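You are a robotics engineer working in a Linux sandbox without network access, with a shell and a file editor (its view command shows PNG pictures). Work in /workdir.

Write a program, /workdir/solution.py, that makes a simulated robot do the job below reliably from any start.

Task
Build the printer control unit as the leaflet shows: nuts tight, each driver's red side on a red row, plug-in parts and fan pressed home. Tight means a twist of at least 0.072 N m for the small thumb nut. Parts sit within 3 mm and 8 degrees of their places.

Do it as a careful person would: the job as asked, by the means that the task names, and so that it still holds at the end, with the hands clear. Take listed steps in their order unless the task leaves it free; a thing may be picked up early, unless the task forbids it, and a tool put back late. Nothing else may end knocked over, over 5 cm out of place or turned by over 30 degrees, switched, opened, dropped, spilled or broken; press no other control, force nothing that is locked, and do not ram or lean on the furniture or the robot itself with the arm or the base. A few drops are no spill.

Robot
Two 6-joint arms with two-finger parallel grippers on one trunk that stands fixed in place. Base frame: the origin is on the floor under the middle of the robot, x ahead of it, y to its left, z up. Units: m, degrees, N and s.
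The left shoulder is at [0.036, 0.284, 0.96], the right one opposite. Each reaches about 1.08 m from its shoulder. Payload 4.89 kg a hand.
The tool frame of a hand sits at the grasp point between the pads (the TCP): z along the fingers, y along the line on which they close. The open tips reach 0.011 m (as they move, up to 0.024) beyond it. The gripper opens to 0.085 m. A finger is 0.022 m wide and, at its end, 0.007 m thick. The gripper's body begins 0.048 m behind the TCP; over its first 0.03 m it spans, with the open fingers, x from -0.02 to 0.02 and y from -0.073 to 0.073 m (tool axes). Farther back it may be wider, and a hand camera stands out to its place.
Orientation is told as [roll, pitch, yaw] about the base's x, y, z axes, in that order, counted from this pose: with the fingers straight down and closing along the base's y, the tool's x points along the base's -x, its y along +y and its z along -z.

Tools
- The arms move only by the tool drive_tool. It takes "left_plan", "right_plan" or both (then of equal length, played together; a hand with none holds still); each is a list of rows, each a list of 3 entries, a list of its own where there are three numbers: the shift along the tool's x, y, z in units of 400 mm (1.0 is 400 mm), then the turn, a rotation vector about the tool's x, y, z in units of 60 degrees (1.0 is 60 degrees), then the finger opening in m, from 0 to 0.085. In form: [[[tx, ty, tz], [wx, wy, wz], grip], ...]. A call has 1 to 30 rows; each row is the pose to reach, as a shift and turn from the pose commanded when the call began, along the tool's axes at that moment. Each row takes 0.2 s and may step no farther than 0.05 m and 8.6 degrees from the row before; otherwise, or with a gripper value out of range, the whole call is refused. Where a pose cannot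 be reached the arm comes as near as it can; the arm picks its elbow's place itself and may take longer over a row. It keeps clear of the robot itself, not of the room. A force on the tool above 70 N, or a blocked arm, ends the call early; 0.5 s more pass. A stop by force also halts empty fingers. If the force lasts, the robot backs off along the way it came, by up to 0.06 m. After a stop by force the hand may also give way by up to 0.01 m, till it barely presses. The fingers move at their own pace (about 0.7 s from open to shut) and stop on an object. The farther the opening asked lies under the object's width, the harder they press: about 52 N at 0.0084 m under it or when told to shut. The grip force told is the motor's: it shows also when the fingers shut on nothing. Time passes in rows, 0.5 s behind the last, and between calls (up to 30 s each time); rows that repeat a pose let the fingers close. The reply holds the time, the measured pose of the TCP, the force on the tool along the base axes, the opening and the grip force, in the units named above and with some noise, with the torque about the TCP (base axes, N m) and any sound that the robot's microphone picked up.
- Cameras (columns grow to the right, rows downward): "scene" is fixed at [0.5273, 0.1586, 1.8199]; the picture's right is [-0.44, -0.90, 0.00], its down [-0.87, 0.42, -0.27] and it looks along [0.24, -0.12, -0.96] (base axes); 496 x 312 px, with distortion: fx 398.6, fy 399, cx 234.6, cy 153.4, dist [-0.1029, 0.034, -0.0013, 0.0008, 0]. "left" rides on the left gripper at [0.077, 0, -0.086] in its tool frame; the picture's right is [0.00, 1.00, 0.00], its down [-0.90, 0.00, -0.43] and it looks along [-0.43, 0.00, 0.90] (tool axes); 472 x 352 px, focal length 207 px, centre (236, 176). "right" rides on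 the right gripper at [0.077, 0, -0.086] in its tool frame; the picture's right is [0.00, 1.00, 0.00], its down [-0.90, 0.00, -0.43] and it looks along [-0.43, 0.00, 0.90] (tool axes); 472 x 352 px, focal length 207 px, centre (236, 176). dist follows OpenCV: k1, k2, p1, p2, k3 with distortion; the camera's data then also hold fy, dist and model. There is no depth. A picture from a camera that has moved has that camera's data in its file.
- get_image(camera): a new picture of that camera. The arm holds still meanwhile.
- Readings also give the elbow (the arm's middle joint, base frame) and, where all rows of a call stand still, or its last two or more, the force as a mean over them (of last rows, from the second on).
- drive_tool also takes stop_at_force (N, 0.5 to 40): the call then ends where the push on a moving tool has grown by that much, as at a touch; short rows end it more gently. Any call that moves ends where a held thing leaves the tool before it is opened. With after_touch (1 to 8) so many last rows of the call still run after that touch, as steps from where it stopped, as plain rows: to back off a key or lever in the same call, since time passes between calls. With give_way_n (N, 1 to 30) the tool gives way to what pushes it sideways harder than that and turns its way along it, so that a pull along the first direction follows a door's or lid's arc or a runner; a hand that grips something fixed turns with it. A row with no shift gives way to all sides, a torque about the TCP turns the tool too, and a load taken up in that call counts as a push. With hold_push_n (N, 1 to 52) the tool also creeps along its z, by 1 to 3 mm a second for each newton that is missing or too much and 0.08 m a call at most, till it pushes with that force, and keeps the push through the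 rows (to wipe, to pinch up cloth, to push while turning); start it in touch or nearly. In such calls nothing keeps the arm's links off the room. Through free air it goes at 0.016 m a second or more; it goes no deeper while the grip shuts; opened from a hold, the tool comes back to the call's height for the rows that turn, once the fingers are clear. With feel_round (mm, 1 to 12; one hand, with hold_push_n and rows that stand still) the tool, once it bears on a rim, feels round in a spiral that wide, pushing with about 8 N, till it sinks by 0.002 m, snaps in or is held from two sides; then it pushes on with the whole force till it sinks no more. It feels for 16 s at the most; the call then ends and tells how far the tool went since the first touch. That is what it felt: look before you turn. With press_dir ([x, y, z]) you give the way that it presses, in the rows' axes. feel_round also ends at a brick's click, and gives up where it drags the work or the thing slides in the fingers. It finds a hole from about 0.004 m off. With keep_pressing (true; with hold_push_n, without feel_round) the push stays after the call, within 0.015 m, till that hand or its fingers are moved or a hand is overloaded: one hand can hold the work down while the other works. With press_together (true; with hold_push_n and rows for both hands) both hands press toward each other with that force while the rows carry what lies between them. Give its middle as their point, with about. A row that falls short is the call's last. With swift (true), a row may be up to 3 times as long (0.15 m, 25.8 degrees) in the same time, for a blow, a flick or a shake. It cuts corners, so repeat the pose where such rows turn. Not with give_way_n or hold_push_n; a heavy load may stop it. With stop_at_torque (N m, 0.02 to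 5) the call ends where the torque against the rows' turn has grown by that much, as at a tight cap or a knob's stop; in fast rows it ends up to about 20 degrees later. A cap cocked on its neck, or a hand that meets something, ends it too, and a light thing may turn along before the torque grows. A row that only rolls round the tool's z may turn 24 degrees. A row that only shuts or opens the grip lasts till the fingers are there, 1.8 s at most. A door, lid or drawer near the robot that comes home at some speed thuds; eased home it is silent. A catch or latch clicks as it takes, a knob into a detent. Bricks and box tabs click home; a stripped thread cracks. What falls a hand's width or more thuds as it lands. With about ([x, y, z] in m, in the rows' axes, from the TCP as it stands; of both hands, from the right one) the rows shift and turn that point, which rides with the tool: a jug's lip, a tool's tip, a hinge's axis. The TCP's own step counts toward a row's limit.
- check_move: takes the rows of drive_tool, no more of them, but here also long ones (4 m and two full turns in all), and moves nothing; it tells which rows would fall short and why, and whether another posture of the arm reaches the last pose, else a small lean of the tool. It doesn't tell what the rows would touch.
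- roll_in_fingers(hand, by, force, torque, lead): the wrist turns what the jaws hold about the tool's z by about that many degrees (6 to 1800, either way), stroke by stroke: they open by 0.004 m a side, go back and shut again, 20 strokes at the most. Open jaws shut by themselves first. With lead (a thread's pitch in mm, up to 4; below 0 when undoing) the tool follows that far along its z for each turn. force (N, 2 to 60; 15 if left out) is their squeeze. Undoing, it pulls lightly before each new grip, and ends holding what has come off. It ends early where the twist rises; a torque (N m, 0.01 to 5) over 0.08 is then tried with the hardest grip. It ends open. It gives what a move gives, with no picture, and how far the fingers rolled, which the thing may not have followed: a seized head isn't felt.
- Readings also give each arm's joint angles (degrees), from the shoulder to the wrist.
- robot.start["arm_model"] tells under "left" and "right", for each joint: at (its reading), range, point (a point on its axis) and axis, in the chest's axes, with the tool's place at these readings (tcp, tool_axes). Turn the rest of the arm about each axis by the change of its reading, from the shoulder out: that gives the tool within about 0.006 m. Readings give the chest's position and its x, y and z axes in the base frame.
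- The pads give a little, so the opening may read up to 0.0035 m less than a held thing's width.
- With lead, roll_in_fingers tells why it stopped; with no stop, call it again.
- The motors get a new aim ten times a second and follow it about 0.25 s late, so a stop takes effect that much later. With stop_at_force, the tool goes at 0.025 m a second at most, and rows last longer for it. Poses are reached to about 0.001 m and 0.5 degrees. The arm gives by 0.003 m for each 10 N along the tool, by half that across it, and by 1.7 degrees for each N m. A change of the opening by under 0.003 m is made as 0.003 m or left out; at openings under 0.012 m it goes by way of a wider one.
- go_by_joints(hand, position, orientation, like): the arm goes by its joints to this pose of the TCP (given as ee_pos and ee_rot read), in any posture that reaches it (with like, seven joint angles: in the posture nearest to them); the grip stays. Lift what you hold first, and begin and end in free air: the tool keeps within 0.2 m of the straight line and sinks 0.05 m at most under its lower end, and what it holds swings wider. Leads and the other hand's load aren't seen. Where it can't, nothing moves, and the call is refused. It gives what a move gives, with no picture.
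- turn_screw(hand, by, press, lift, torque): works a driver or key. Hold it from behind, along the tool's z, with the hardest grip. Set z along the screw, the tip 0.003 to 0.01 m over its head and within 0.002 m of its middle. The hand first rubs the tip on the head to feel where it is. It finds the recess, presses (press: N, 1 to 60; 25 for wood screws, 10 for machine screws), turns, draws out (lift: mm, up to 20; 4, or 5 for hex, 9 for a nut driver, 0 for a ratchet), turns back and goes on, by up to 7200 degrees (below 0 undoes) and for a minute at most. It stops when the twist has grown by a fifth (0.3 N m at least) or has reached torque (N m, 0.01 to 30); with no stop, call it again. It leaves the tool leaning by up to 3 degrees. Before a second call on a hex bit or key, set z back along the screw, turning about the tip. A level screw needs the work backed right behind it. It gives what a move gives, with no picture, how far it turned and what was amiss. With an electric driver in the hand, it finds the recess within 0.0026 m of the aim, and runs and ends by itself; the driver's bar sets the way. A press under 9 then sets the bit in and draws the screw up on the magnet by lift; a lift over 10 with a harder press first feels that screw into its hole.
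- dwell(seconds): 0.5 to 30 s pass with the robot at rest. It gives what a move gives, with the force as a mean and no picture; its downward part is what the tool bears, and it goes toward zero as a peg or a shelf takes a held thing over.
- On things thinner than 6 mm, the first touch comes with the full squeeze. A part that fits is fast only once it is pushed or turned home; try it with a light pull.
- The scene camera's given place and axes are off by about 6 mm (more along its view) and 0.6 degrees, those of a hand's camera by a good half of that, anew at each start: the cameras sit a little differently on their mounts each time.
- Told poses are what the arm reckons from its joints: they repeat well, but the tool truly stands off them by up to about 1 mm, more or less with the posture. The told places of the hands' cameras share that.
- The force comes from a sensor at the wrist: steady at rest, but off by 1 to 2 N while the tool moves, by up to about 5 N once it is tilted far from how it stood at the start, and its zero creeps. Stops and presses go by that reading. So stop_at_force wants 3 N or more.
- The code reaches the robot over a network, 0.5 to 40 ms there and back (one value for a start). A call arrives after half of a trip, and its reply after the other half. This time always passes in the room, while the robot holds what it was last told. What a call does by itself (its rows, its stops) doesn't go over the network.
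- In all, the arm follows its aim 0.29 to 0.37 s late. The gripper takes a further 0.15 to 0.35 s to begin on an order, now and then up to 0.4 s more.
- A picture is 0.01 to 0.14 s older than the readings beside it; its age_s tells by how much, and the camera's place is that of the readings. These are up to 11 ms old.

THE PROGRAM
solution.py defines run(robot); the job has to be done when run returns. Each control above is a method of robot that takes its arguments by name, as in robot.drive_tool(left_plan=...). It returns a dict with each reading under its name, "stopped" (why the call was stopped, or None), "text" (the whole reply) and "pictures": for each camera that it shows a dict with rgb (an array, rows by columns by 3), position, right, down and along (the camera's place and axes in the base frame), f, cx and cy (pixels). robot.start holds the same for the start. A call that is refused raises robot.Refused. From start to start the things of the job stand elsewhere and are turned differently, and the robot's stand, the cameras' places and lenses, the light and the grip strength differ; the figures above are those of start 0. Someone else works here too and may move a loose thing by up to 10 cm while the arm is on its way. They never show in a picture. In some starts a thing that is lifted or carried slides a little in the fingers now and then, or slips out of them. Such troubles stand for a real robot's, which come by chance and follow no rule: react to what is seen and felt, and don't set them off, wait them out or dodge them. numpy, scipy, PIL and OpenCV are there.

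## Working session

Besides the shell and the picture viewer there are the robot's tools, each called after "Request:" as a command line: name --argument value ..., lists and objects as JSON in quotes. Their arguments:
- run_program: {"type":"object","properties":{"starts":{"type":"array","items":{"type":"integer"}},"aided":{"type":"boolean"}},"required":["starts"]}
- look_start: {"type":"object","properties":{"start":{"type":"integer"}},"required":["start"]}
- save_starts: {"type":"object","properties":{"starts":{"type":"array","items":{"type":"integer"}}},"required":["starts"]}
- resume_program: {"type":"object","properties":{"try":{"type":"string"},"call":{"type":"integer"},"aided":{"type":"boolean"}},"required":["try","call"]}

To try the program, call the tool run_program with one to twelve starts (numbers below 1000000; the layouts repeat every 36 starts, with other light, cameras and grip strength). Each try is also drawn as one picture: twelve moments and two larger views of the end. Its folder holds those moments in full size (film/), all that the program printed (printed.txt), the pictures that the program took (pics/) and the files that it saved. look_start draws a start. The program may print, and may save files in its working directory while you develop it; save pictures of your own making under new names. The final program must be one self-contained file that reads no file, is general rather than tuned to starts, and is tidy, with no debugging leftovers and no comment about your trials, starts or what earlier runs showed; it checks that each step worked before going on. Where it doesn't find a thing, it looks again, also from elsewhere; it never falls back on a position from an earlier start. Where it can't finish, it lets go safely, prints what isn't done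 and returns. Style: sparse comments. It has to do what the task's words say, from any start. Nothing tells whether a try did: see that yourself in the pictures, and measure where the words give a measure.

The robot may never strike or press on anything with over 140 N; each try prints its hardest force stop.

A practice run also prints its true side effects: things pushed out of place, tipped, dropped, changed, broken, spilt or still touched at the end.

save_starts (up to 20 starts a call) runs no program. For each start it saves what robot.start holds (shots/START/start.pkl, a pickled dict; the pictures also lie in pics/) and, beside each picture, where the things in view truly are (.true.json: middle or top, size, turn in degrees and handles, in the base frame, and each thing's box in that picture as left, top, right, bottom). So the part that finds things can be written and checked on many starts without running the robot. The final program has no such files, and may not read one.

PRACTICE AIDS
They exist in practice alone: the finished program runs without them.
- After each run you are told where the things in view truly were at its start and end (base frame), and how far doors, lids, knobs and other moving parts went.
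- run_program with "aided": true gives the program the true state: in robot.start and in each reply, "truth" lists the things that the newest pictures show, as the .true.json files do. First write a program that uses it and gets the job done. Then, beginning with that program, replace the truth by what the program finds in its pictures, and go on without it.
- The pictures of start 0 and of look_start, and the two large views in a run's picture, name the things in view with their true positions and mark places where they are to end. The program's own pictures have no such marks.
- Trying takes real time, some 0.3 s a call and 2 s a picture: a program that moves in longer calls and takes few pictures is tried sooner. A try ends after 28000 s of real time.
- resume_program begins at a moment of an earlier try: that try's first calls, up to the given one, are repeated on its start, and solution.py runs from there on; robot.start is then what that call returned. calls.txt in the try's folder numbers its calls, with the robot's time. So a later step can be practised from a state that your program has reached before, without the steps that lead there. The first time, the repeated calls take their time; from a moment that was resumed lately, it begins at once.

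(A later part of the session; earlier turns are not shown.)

View /workdir/v/s60.png

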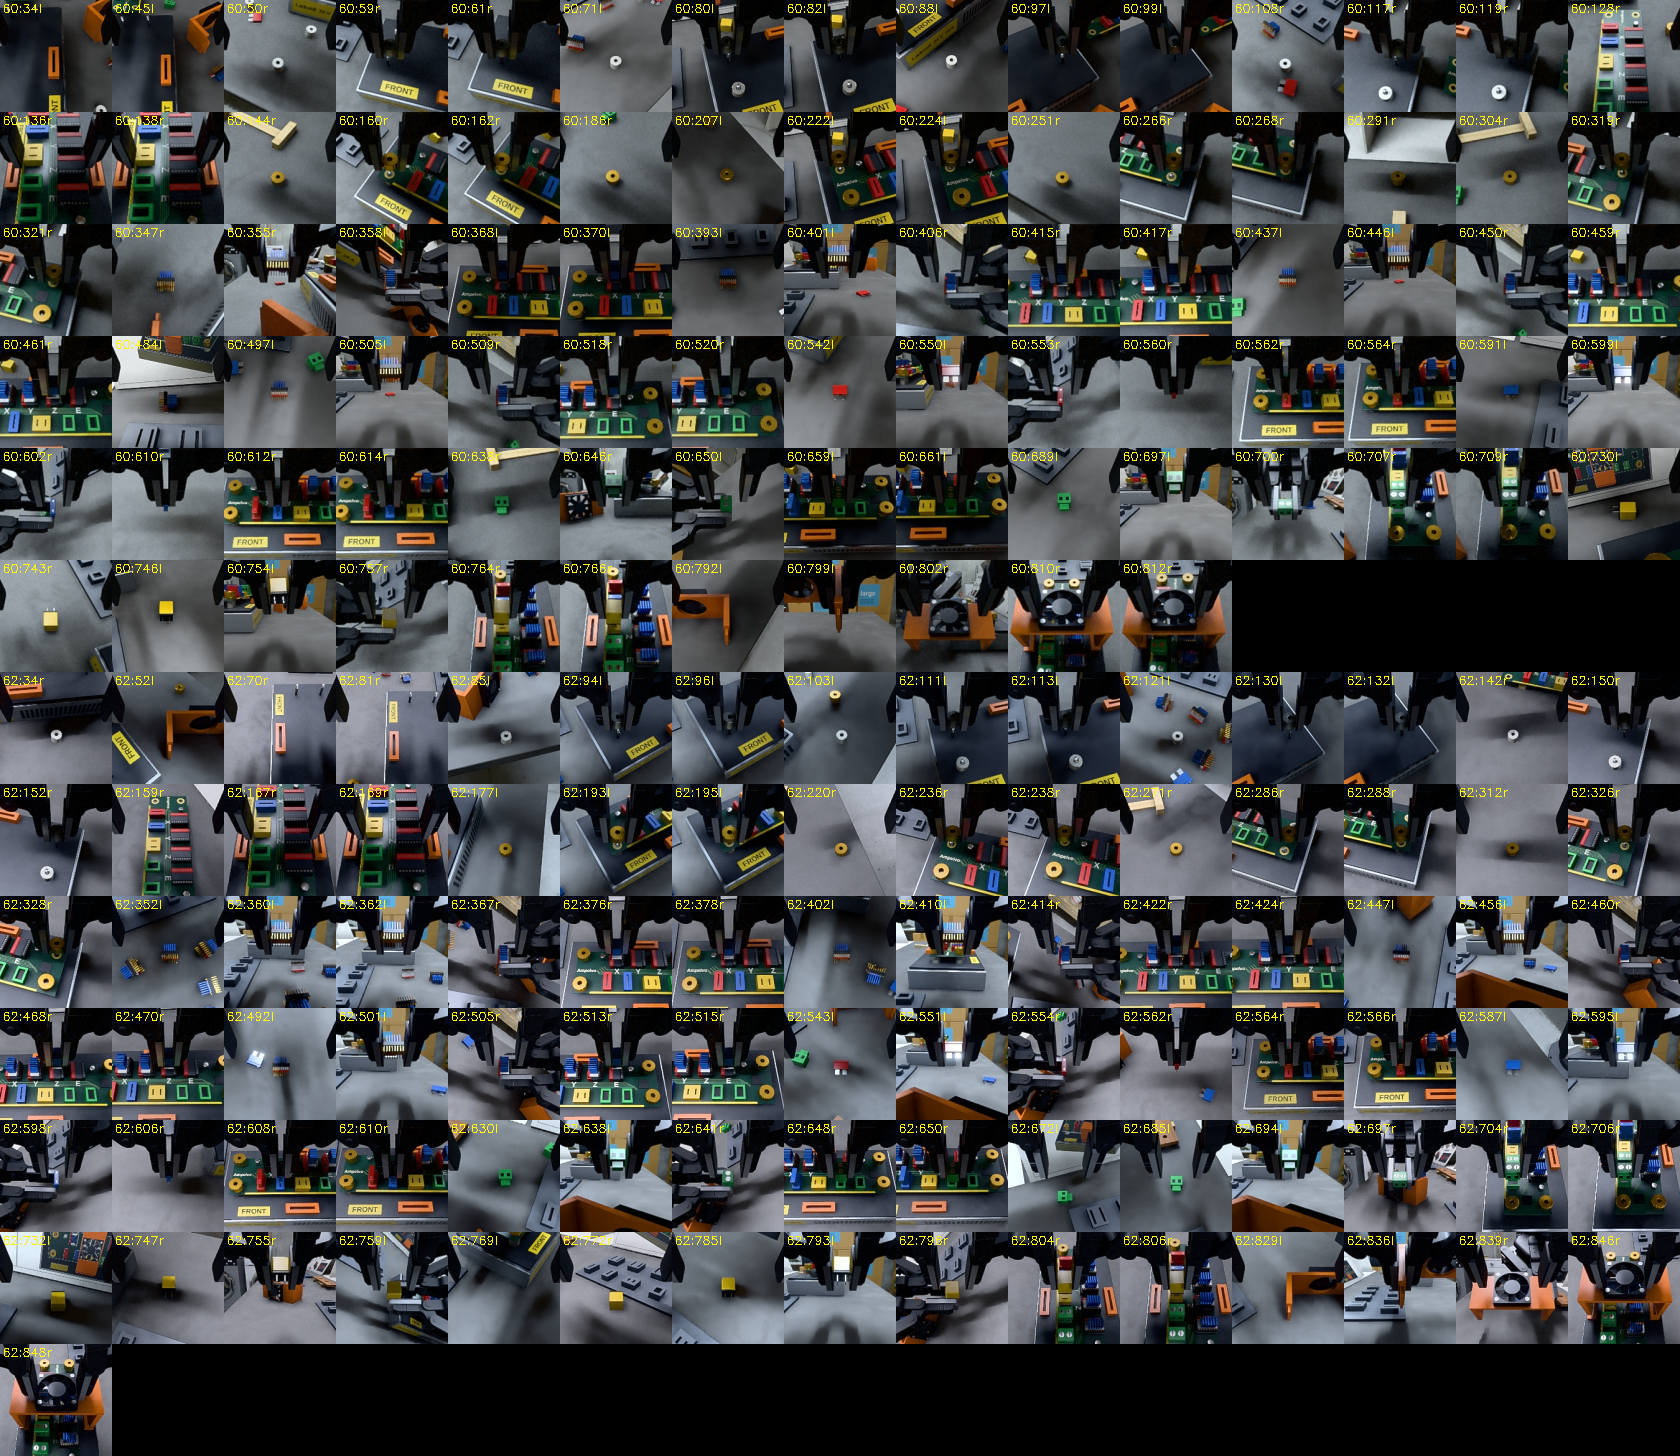

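View /workdir/v/s63.png

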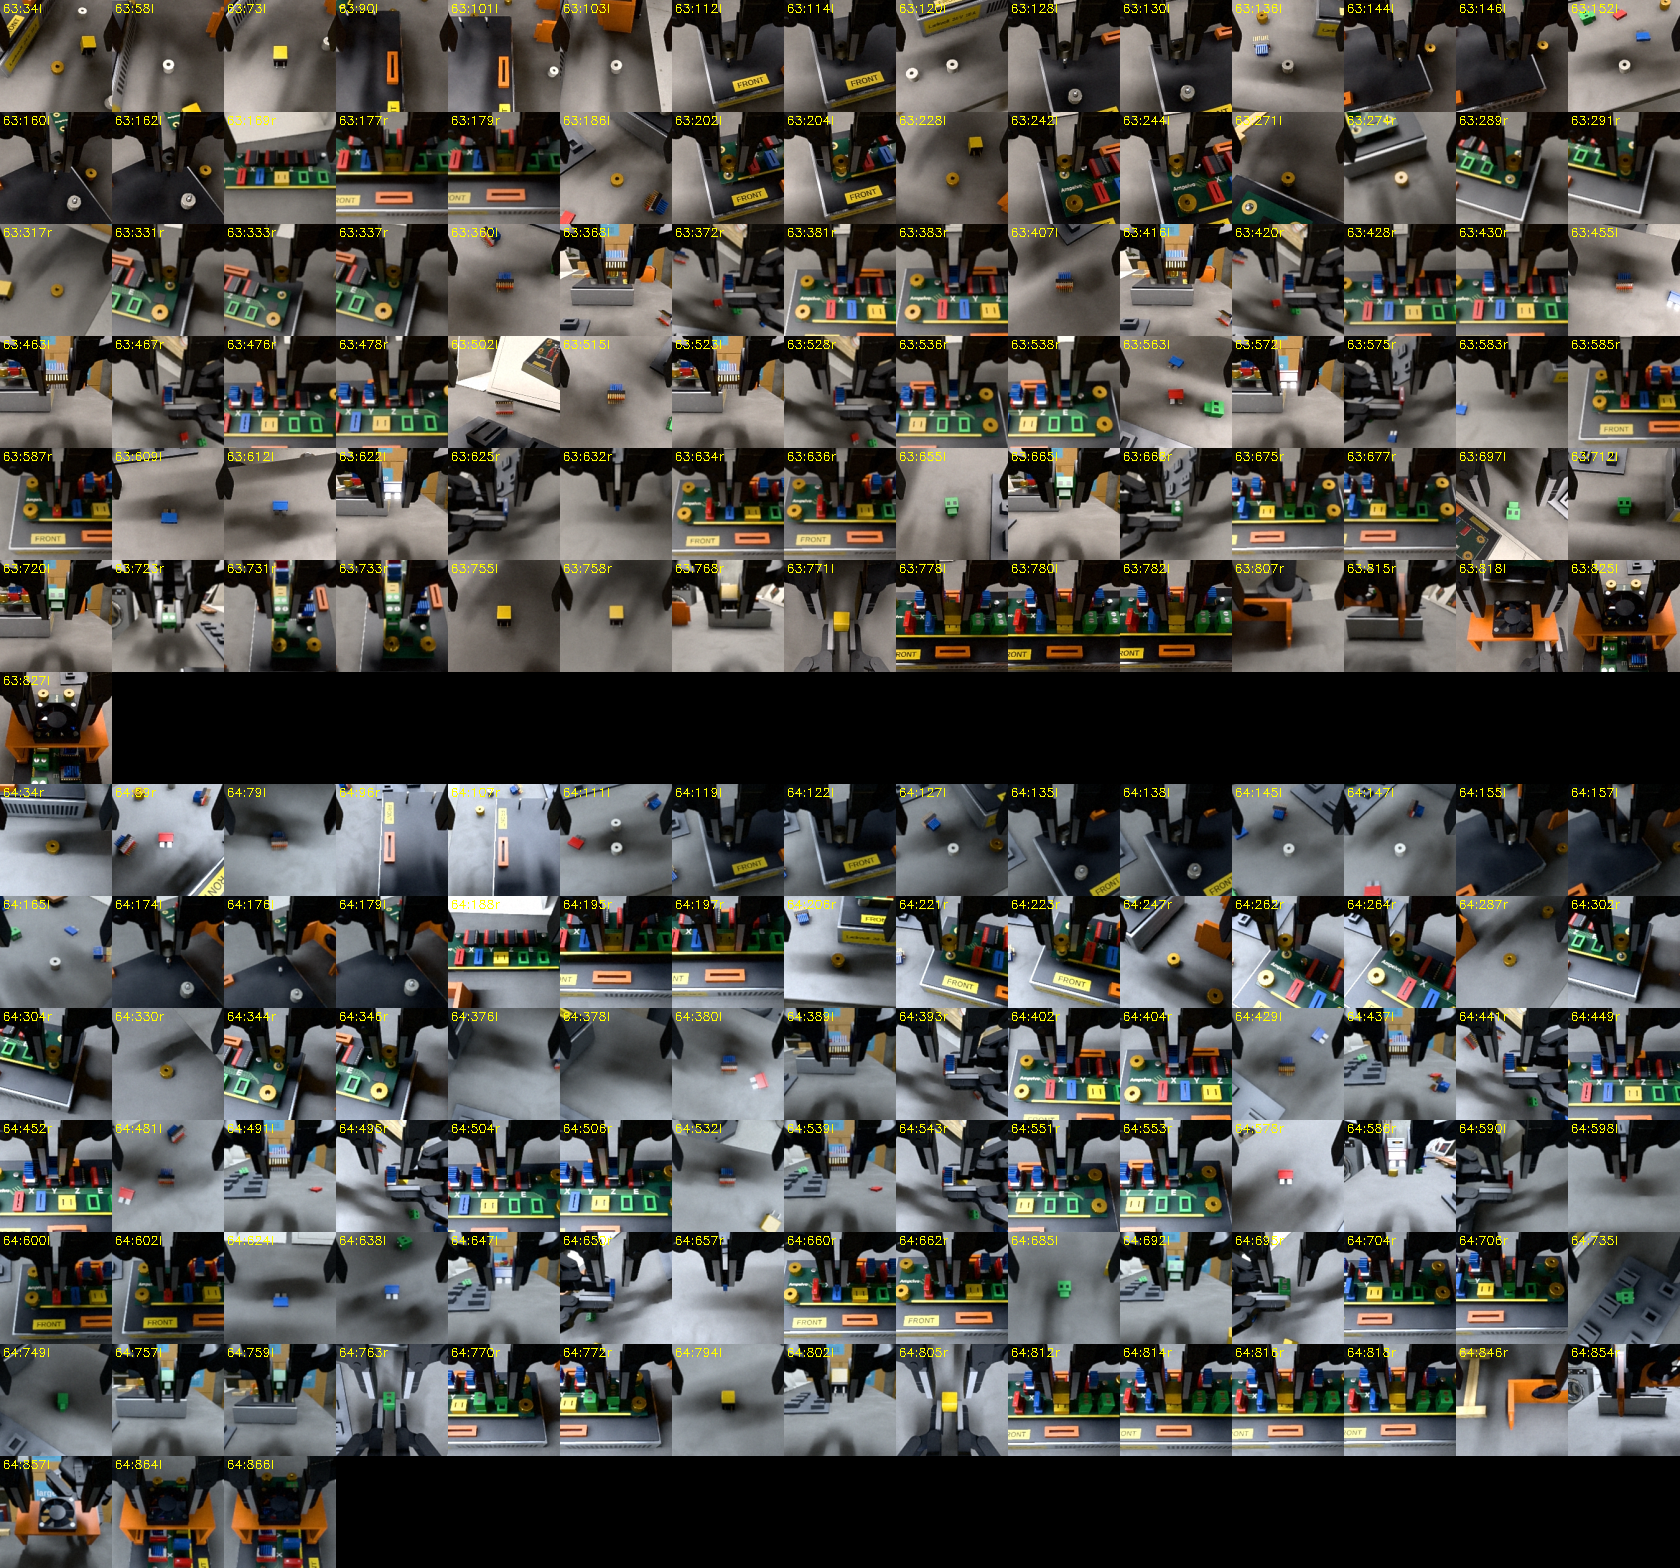

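View /workdir/v/s65.png

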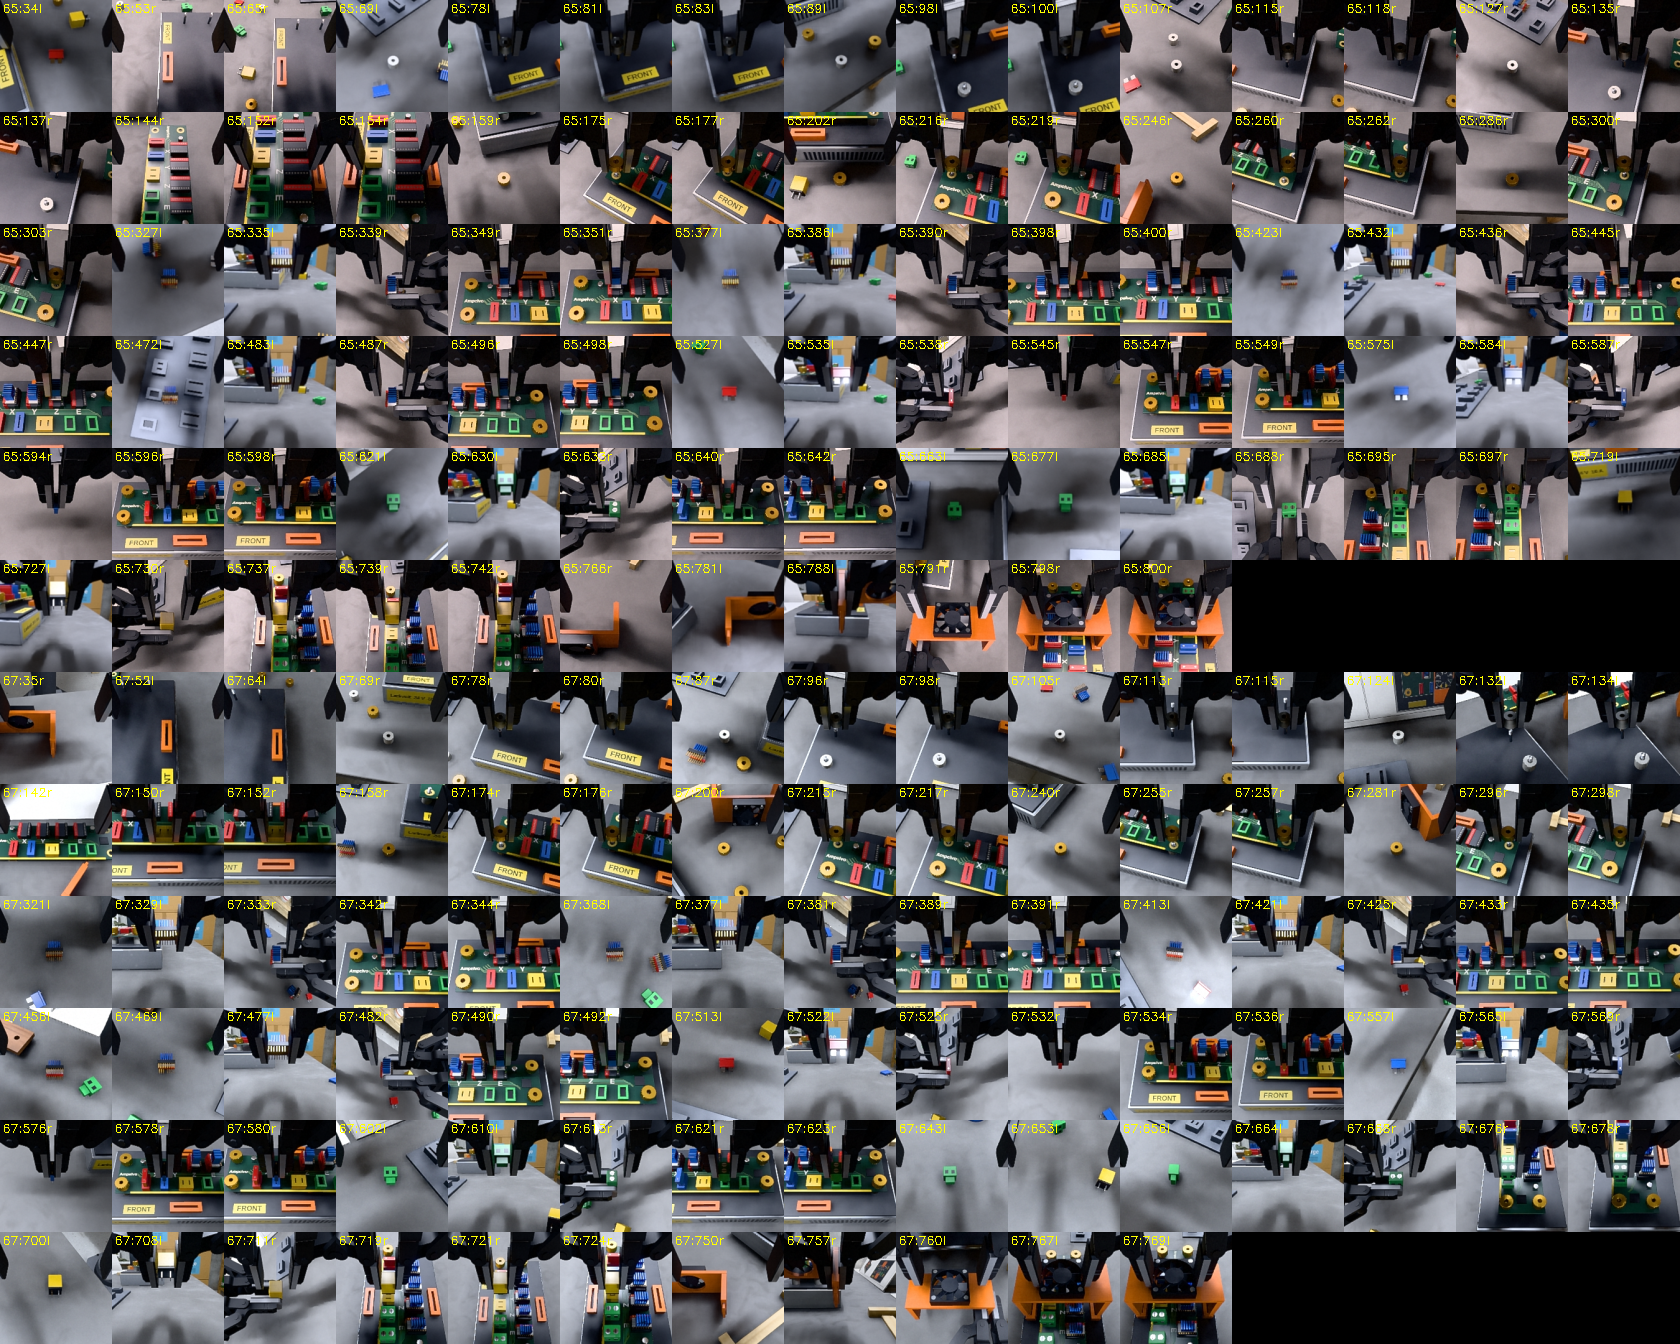

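View /workdir/v/s68.png

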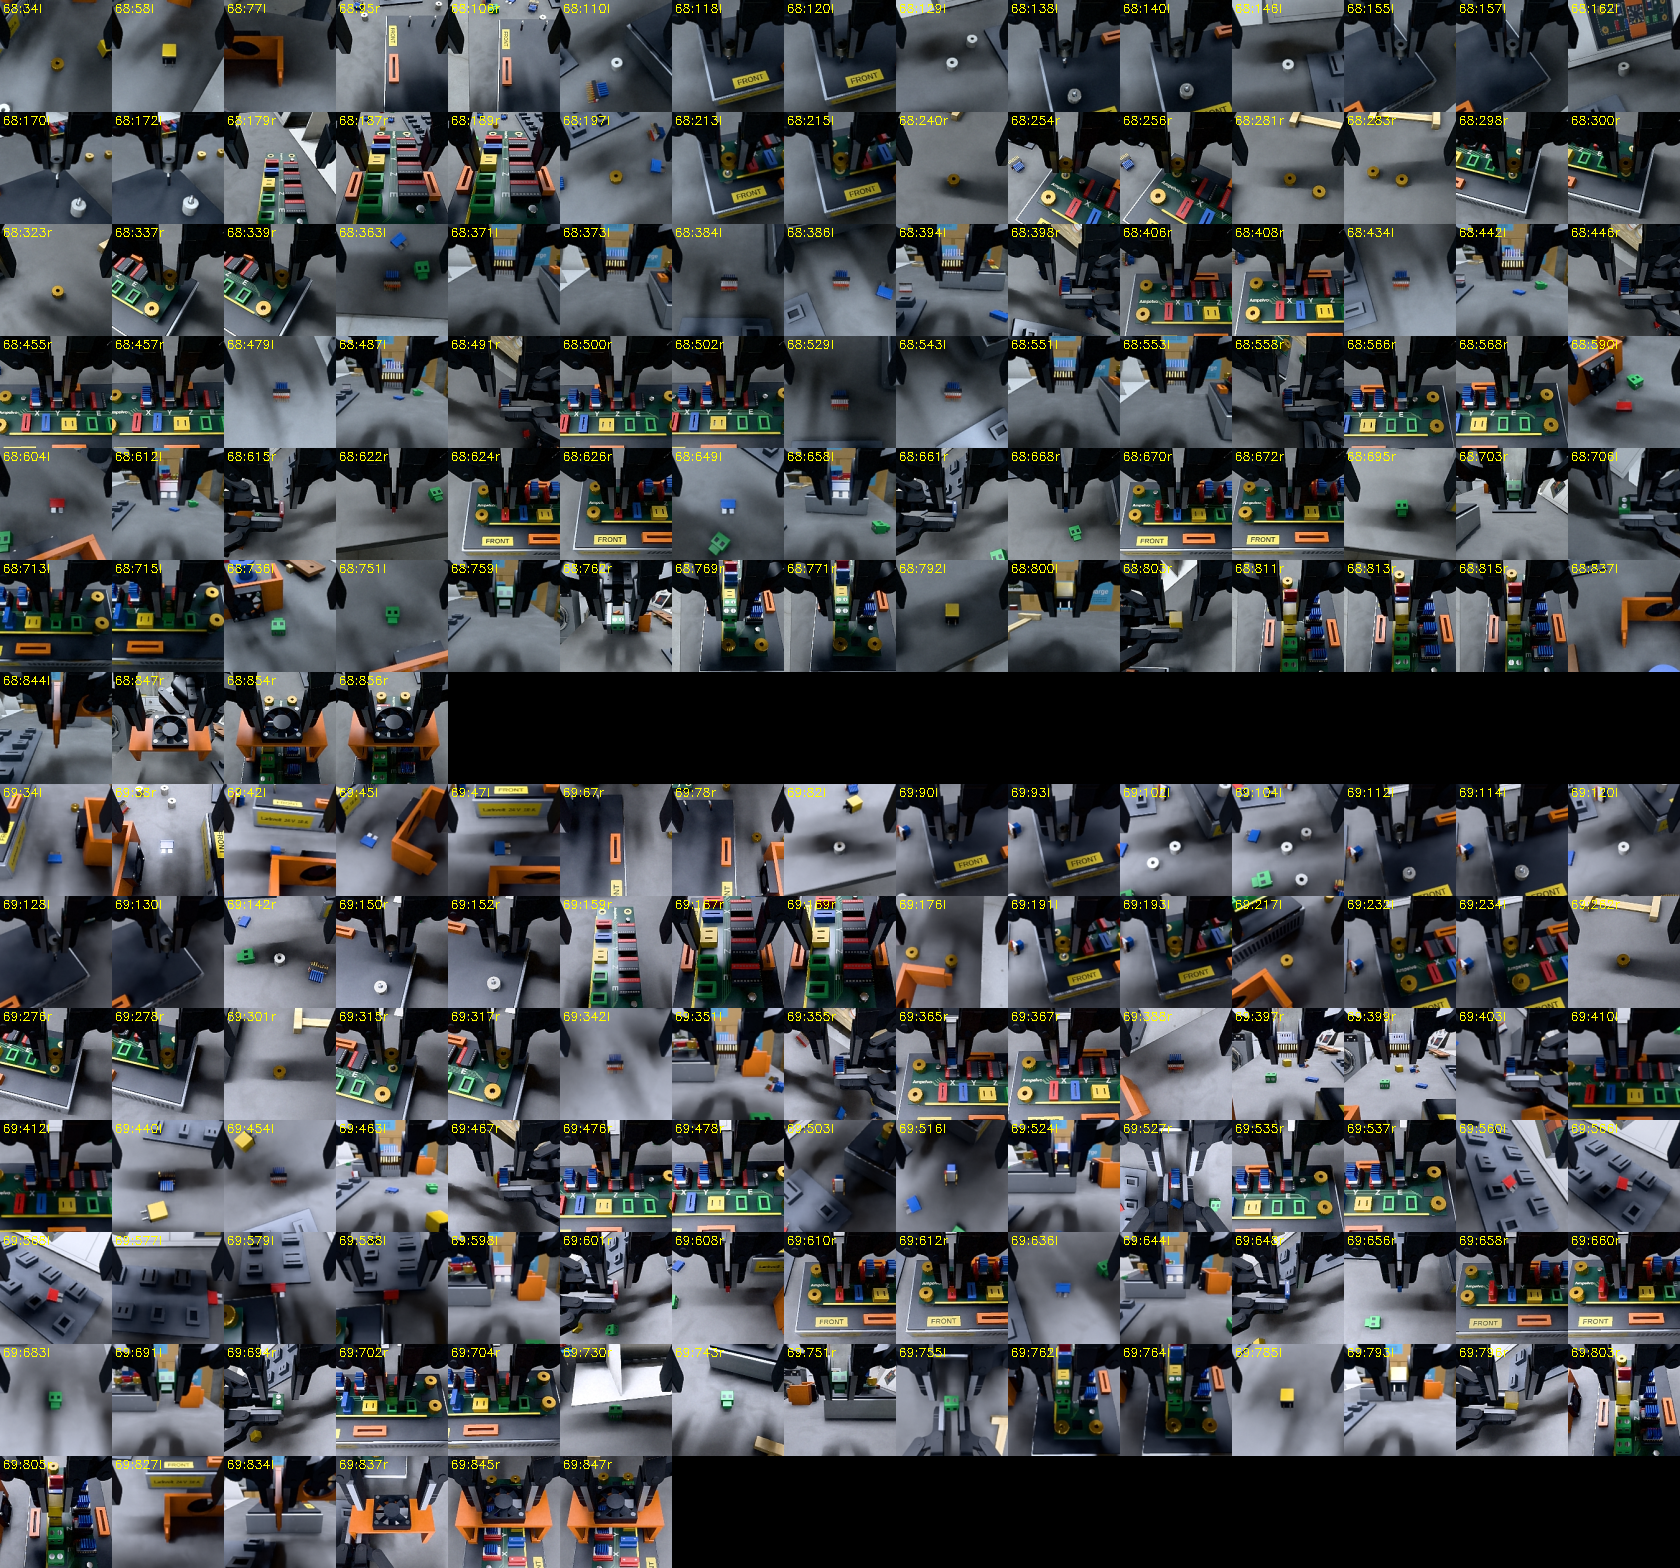

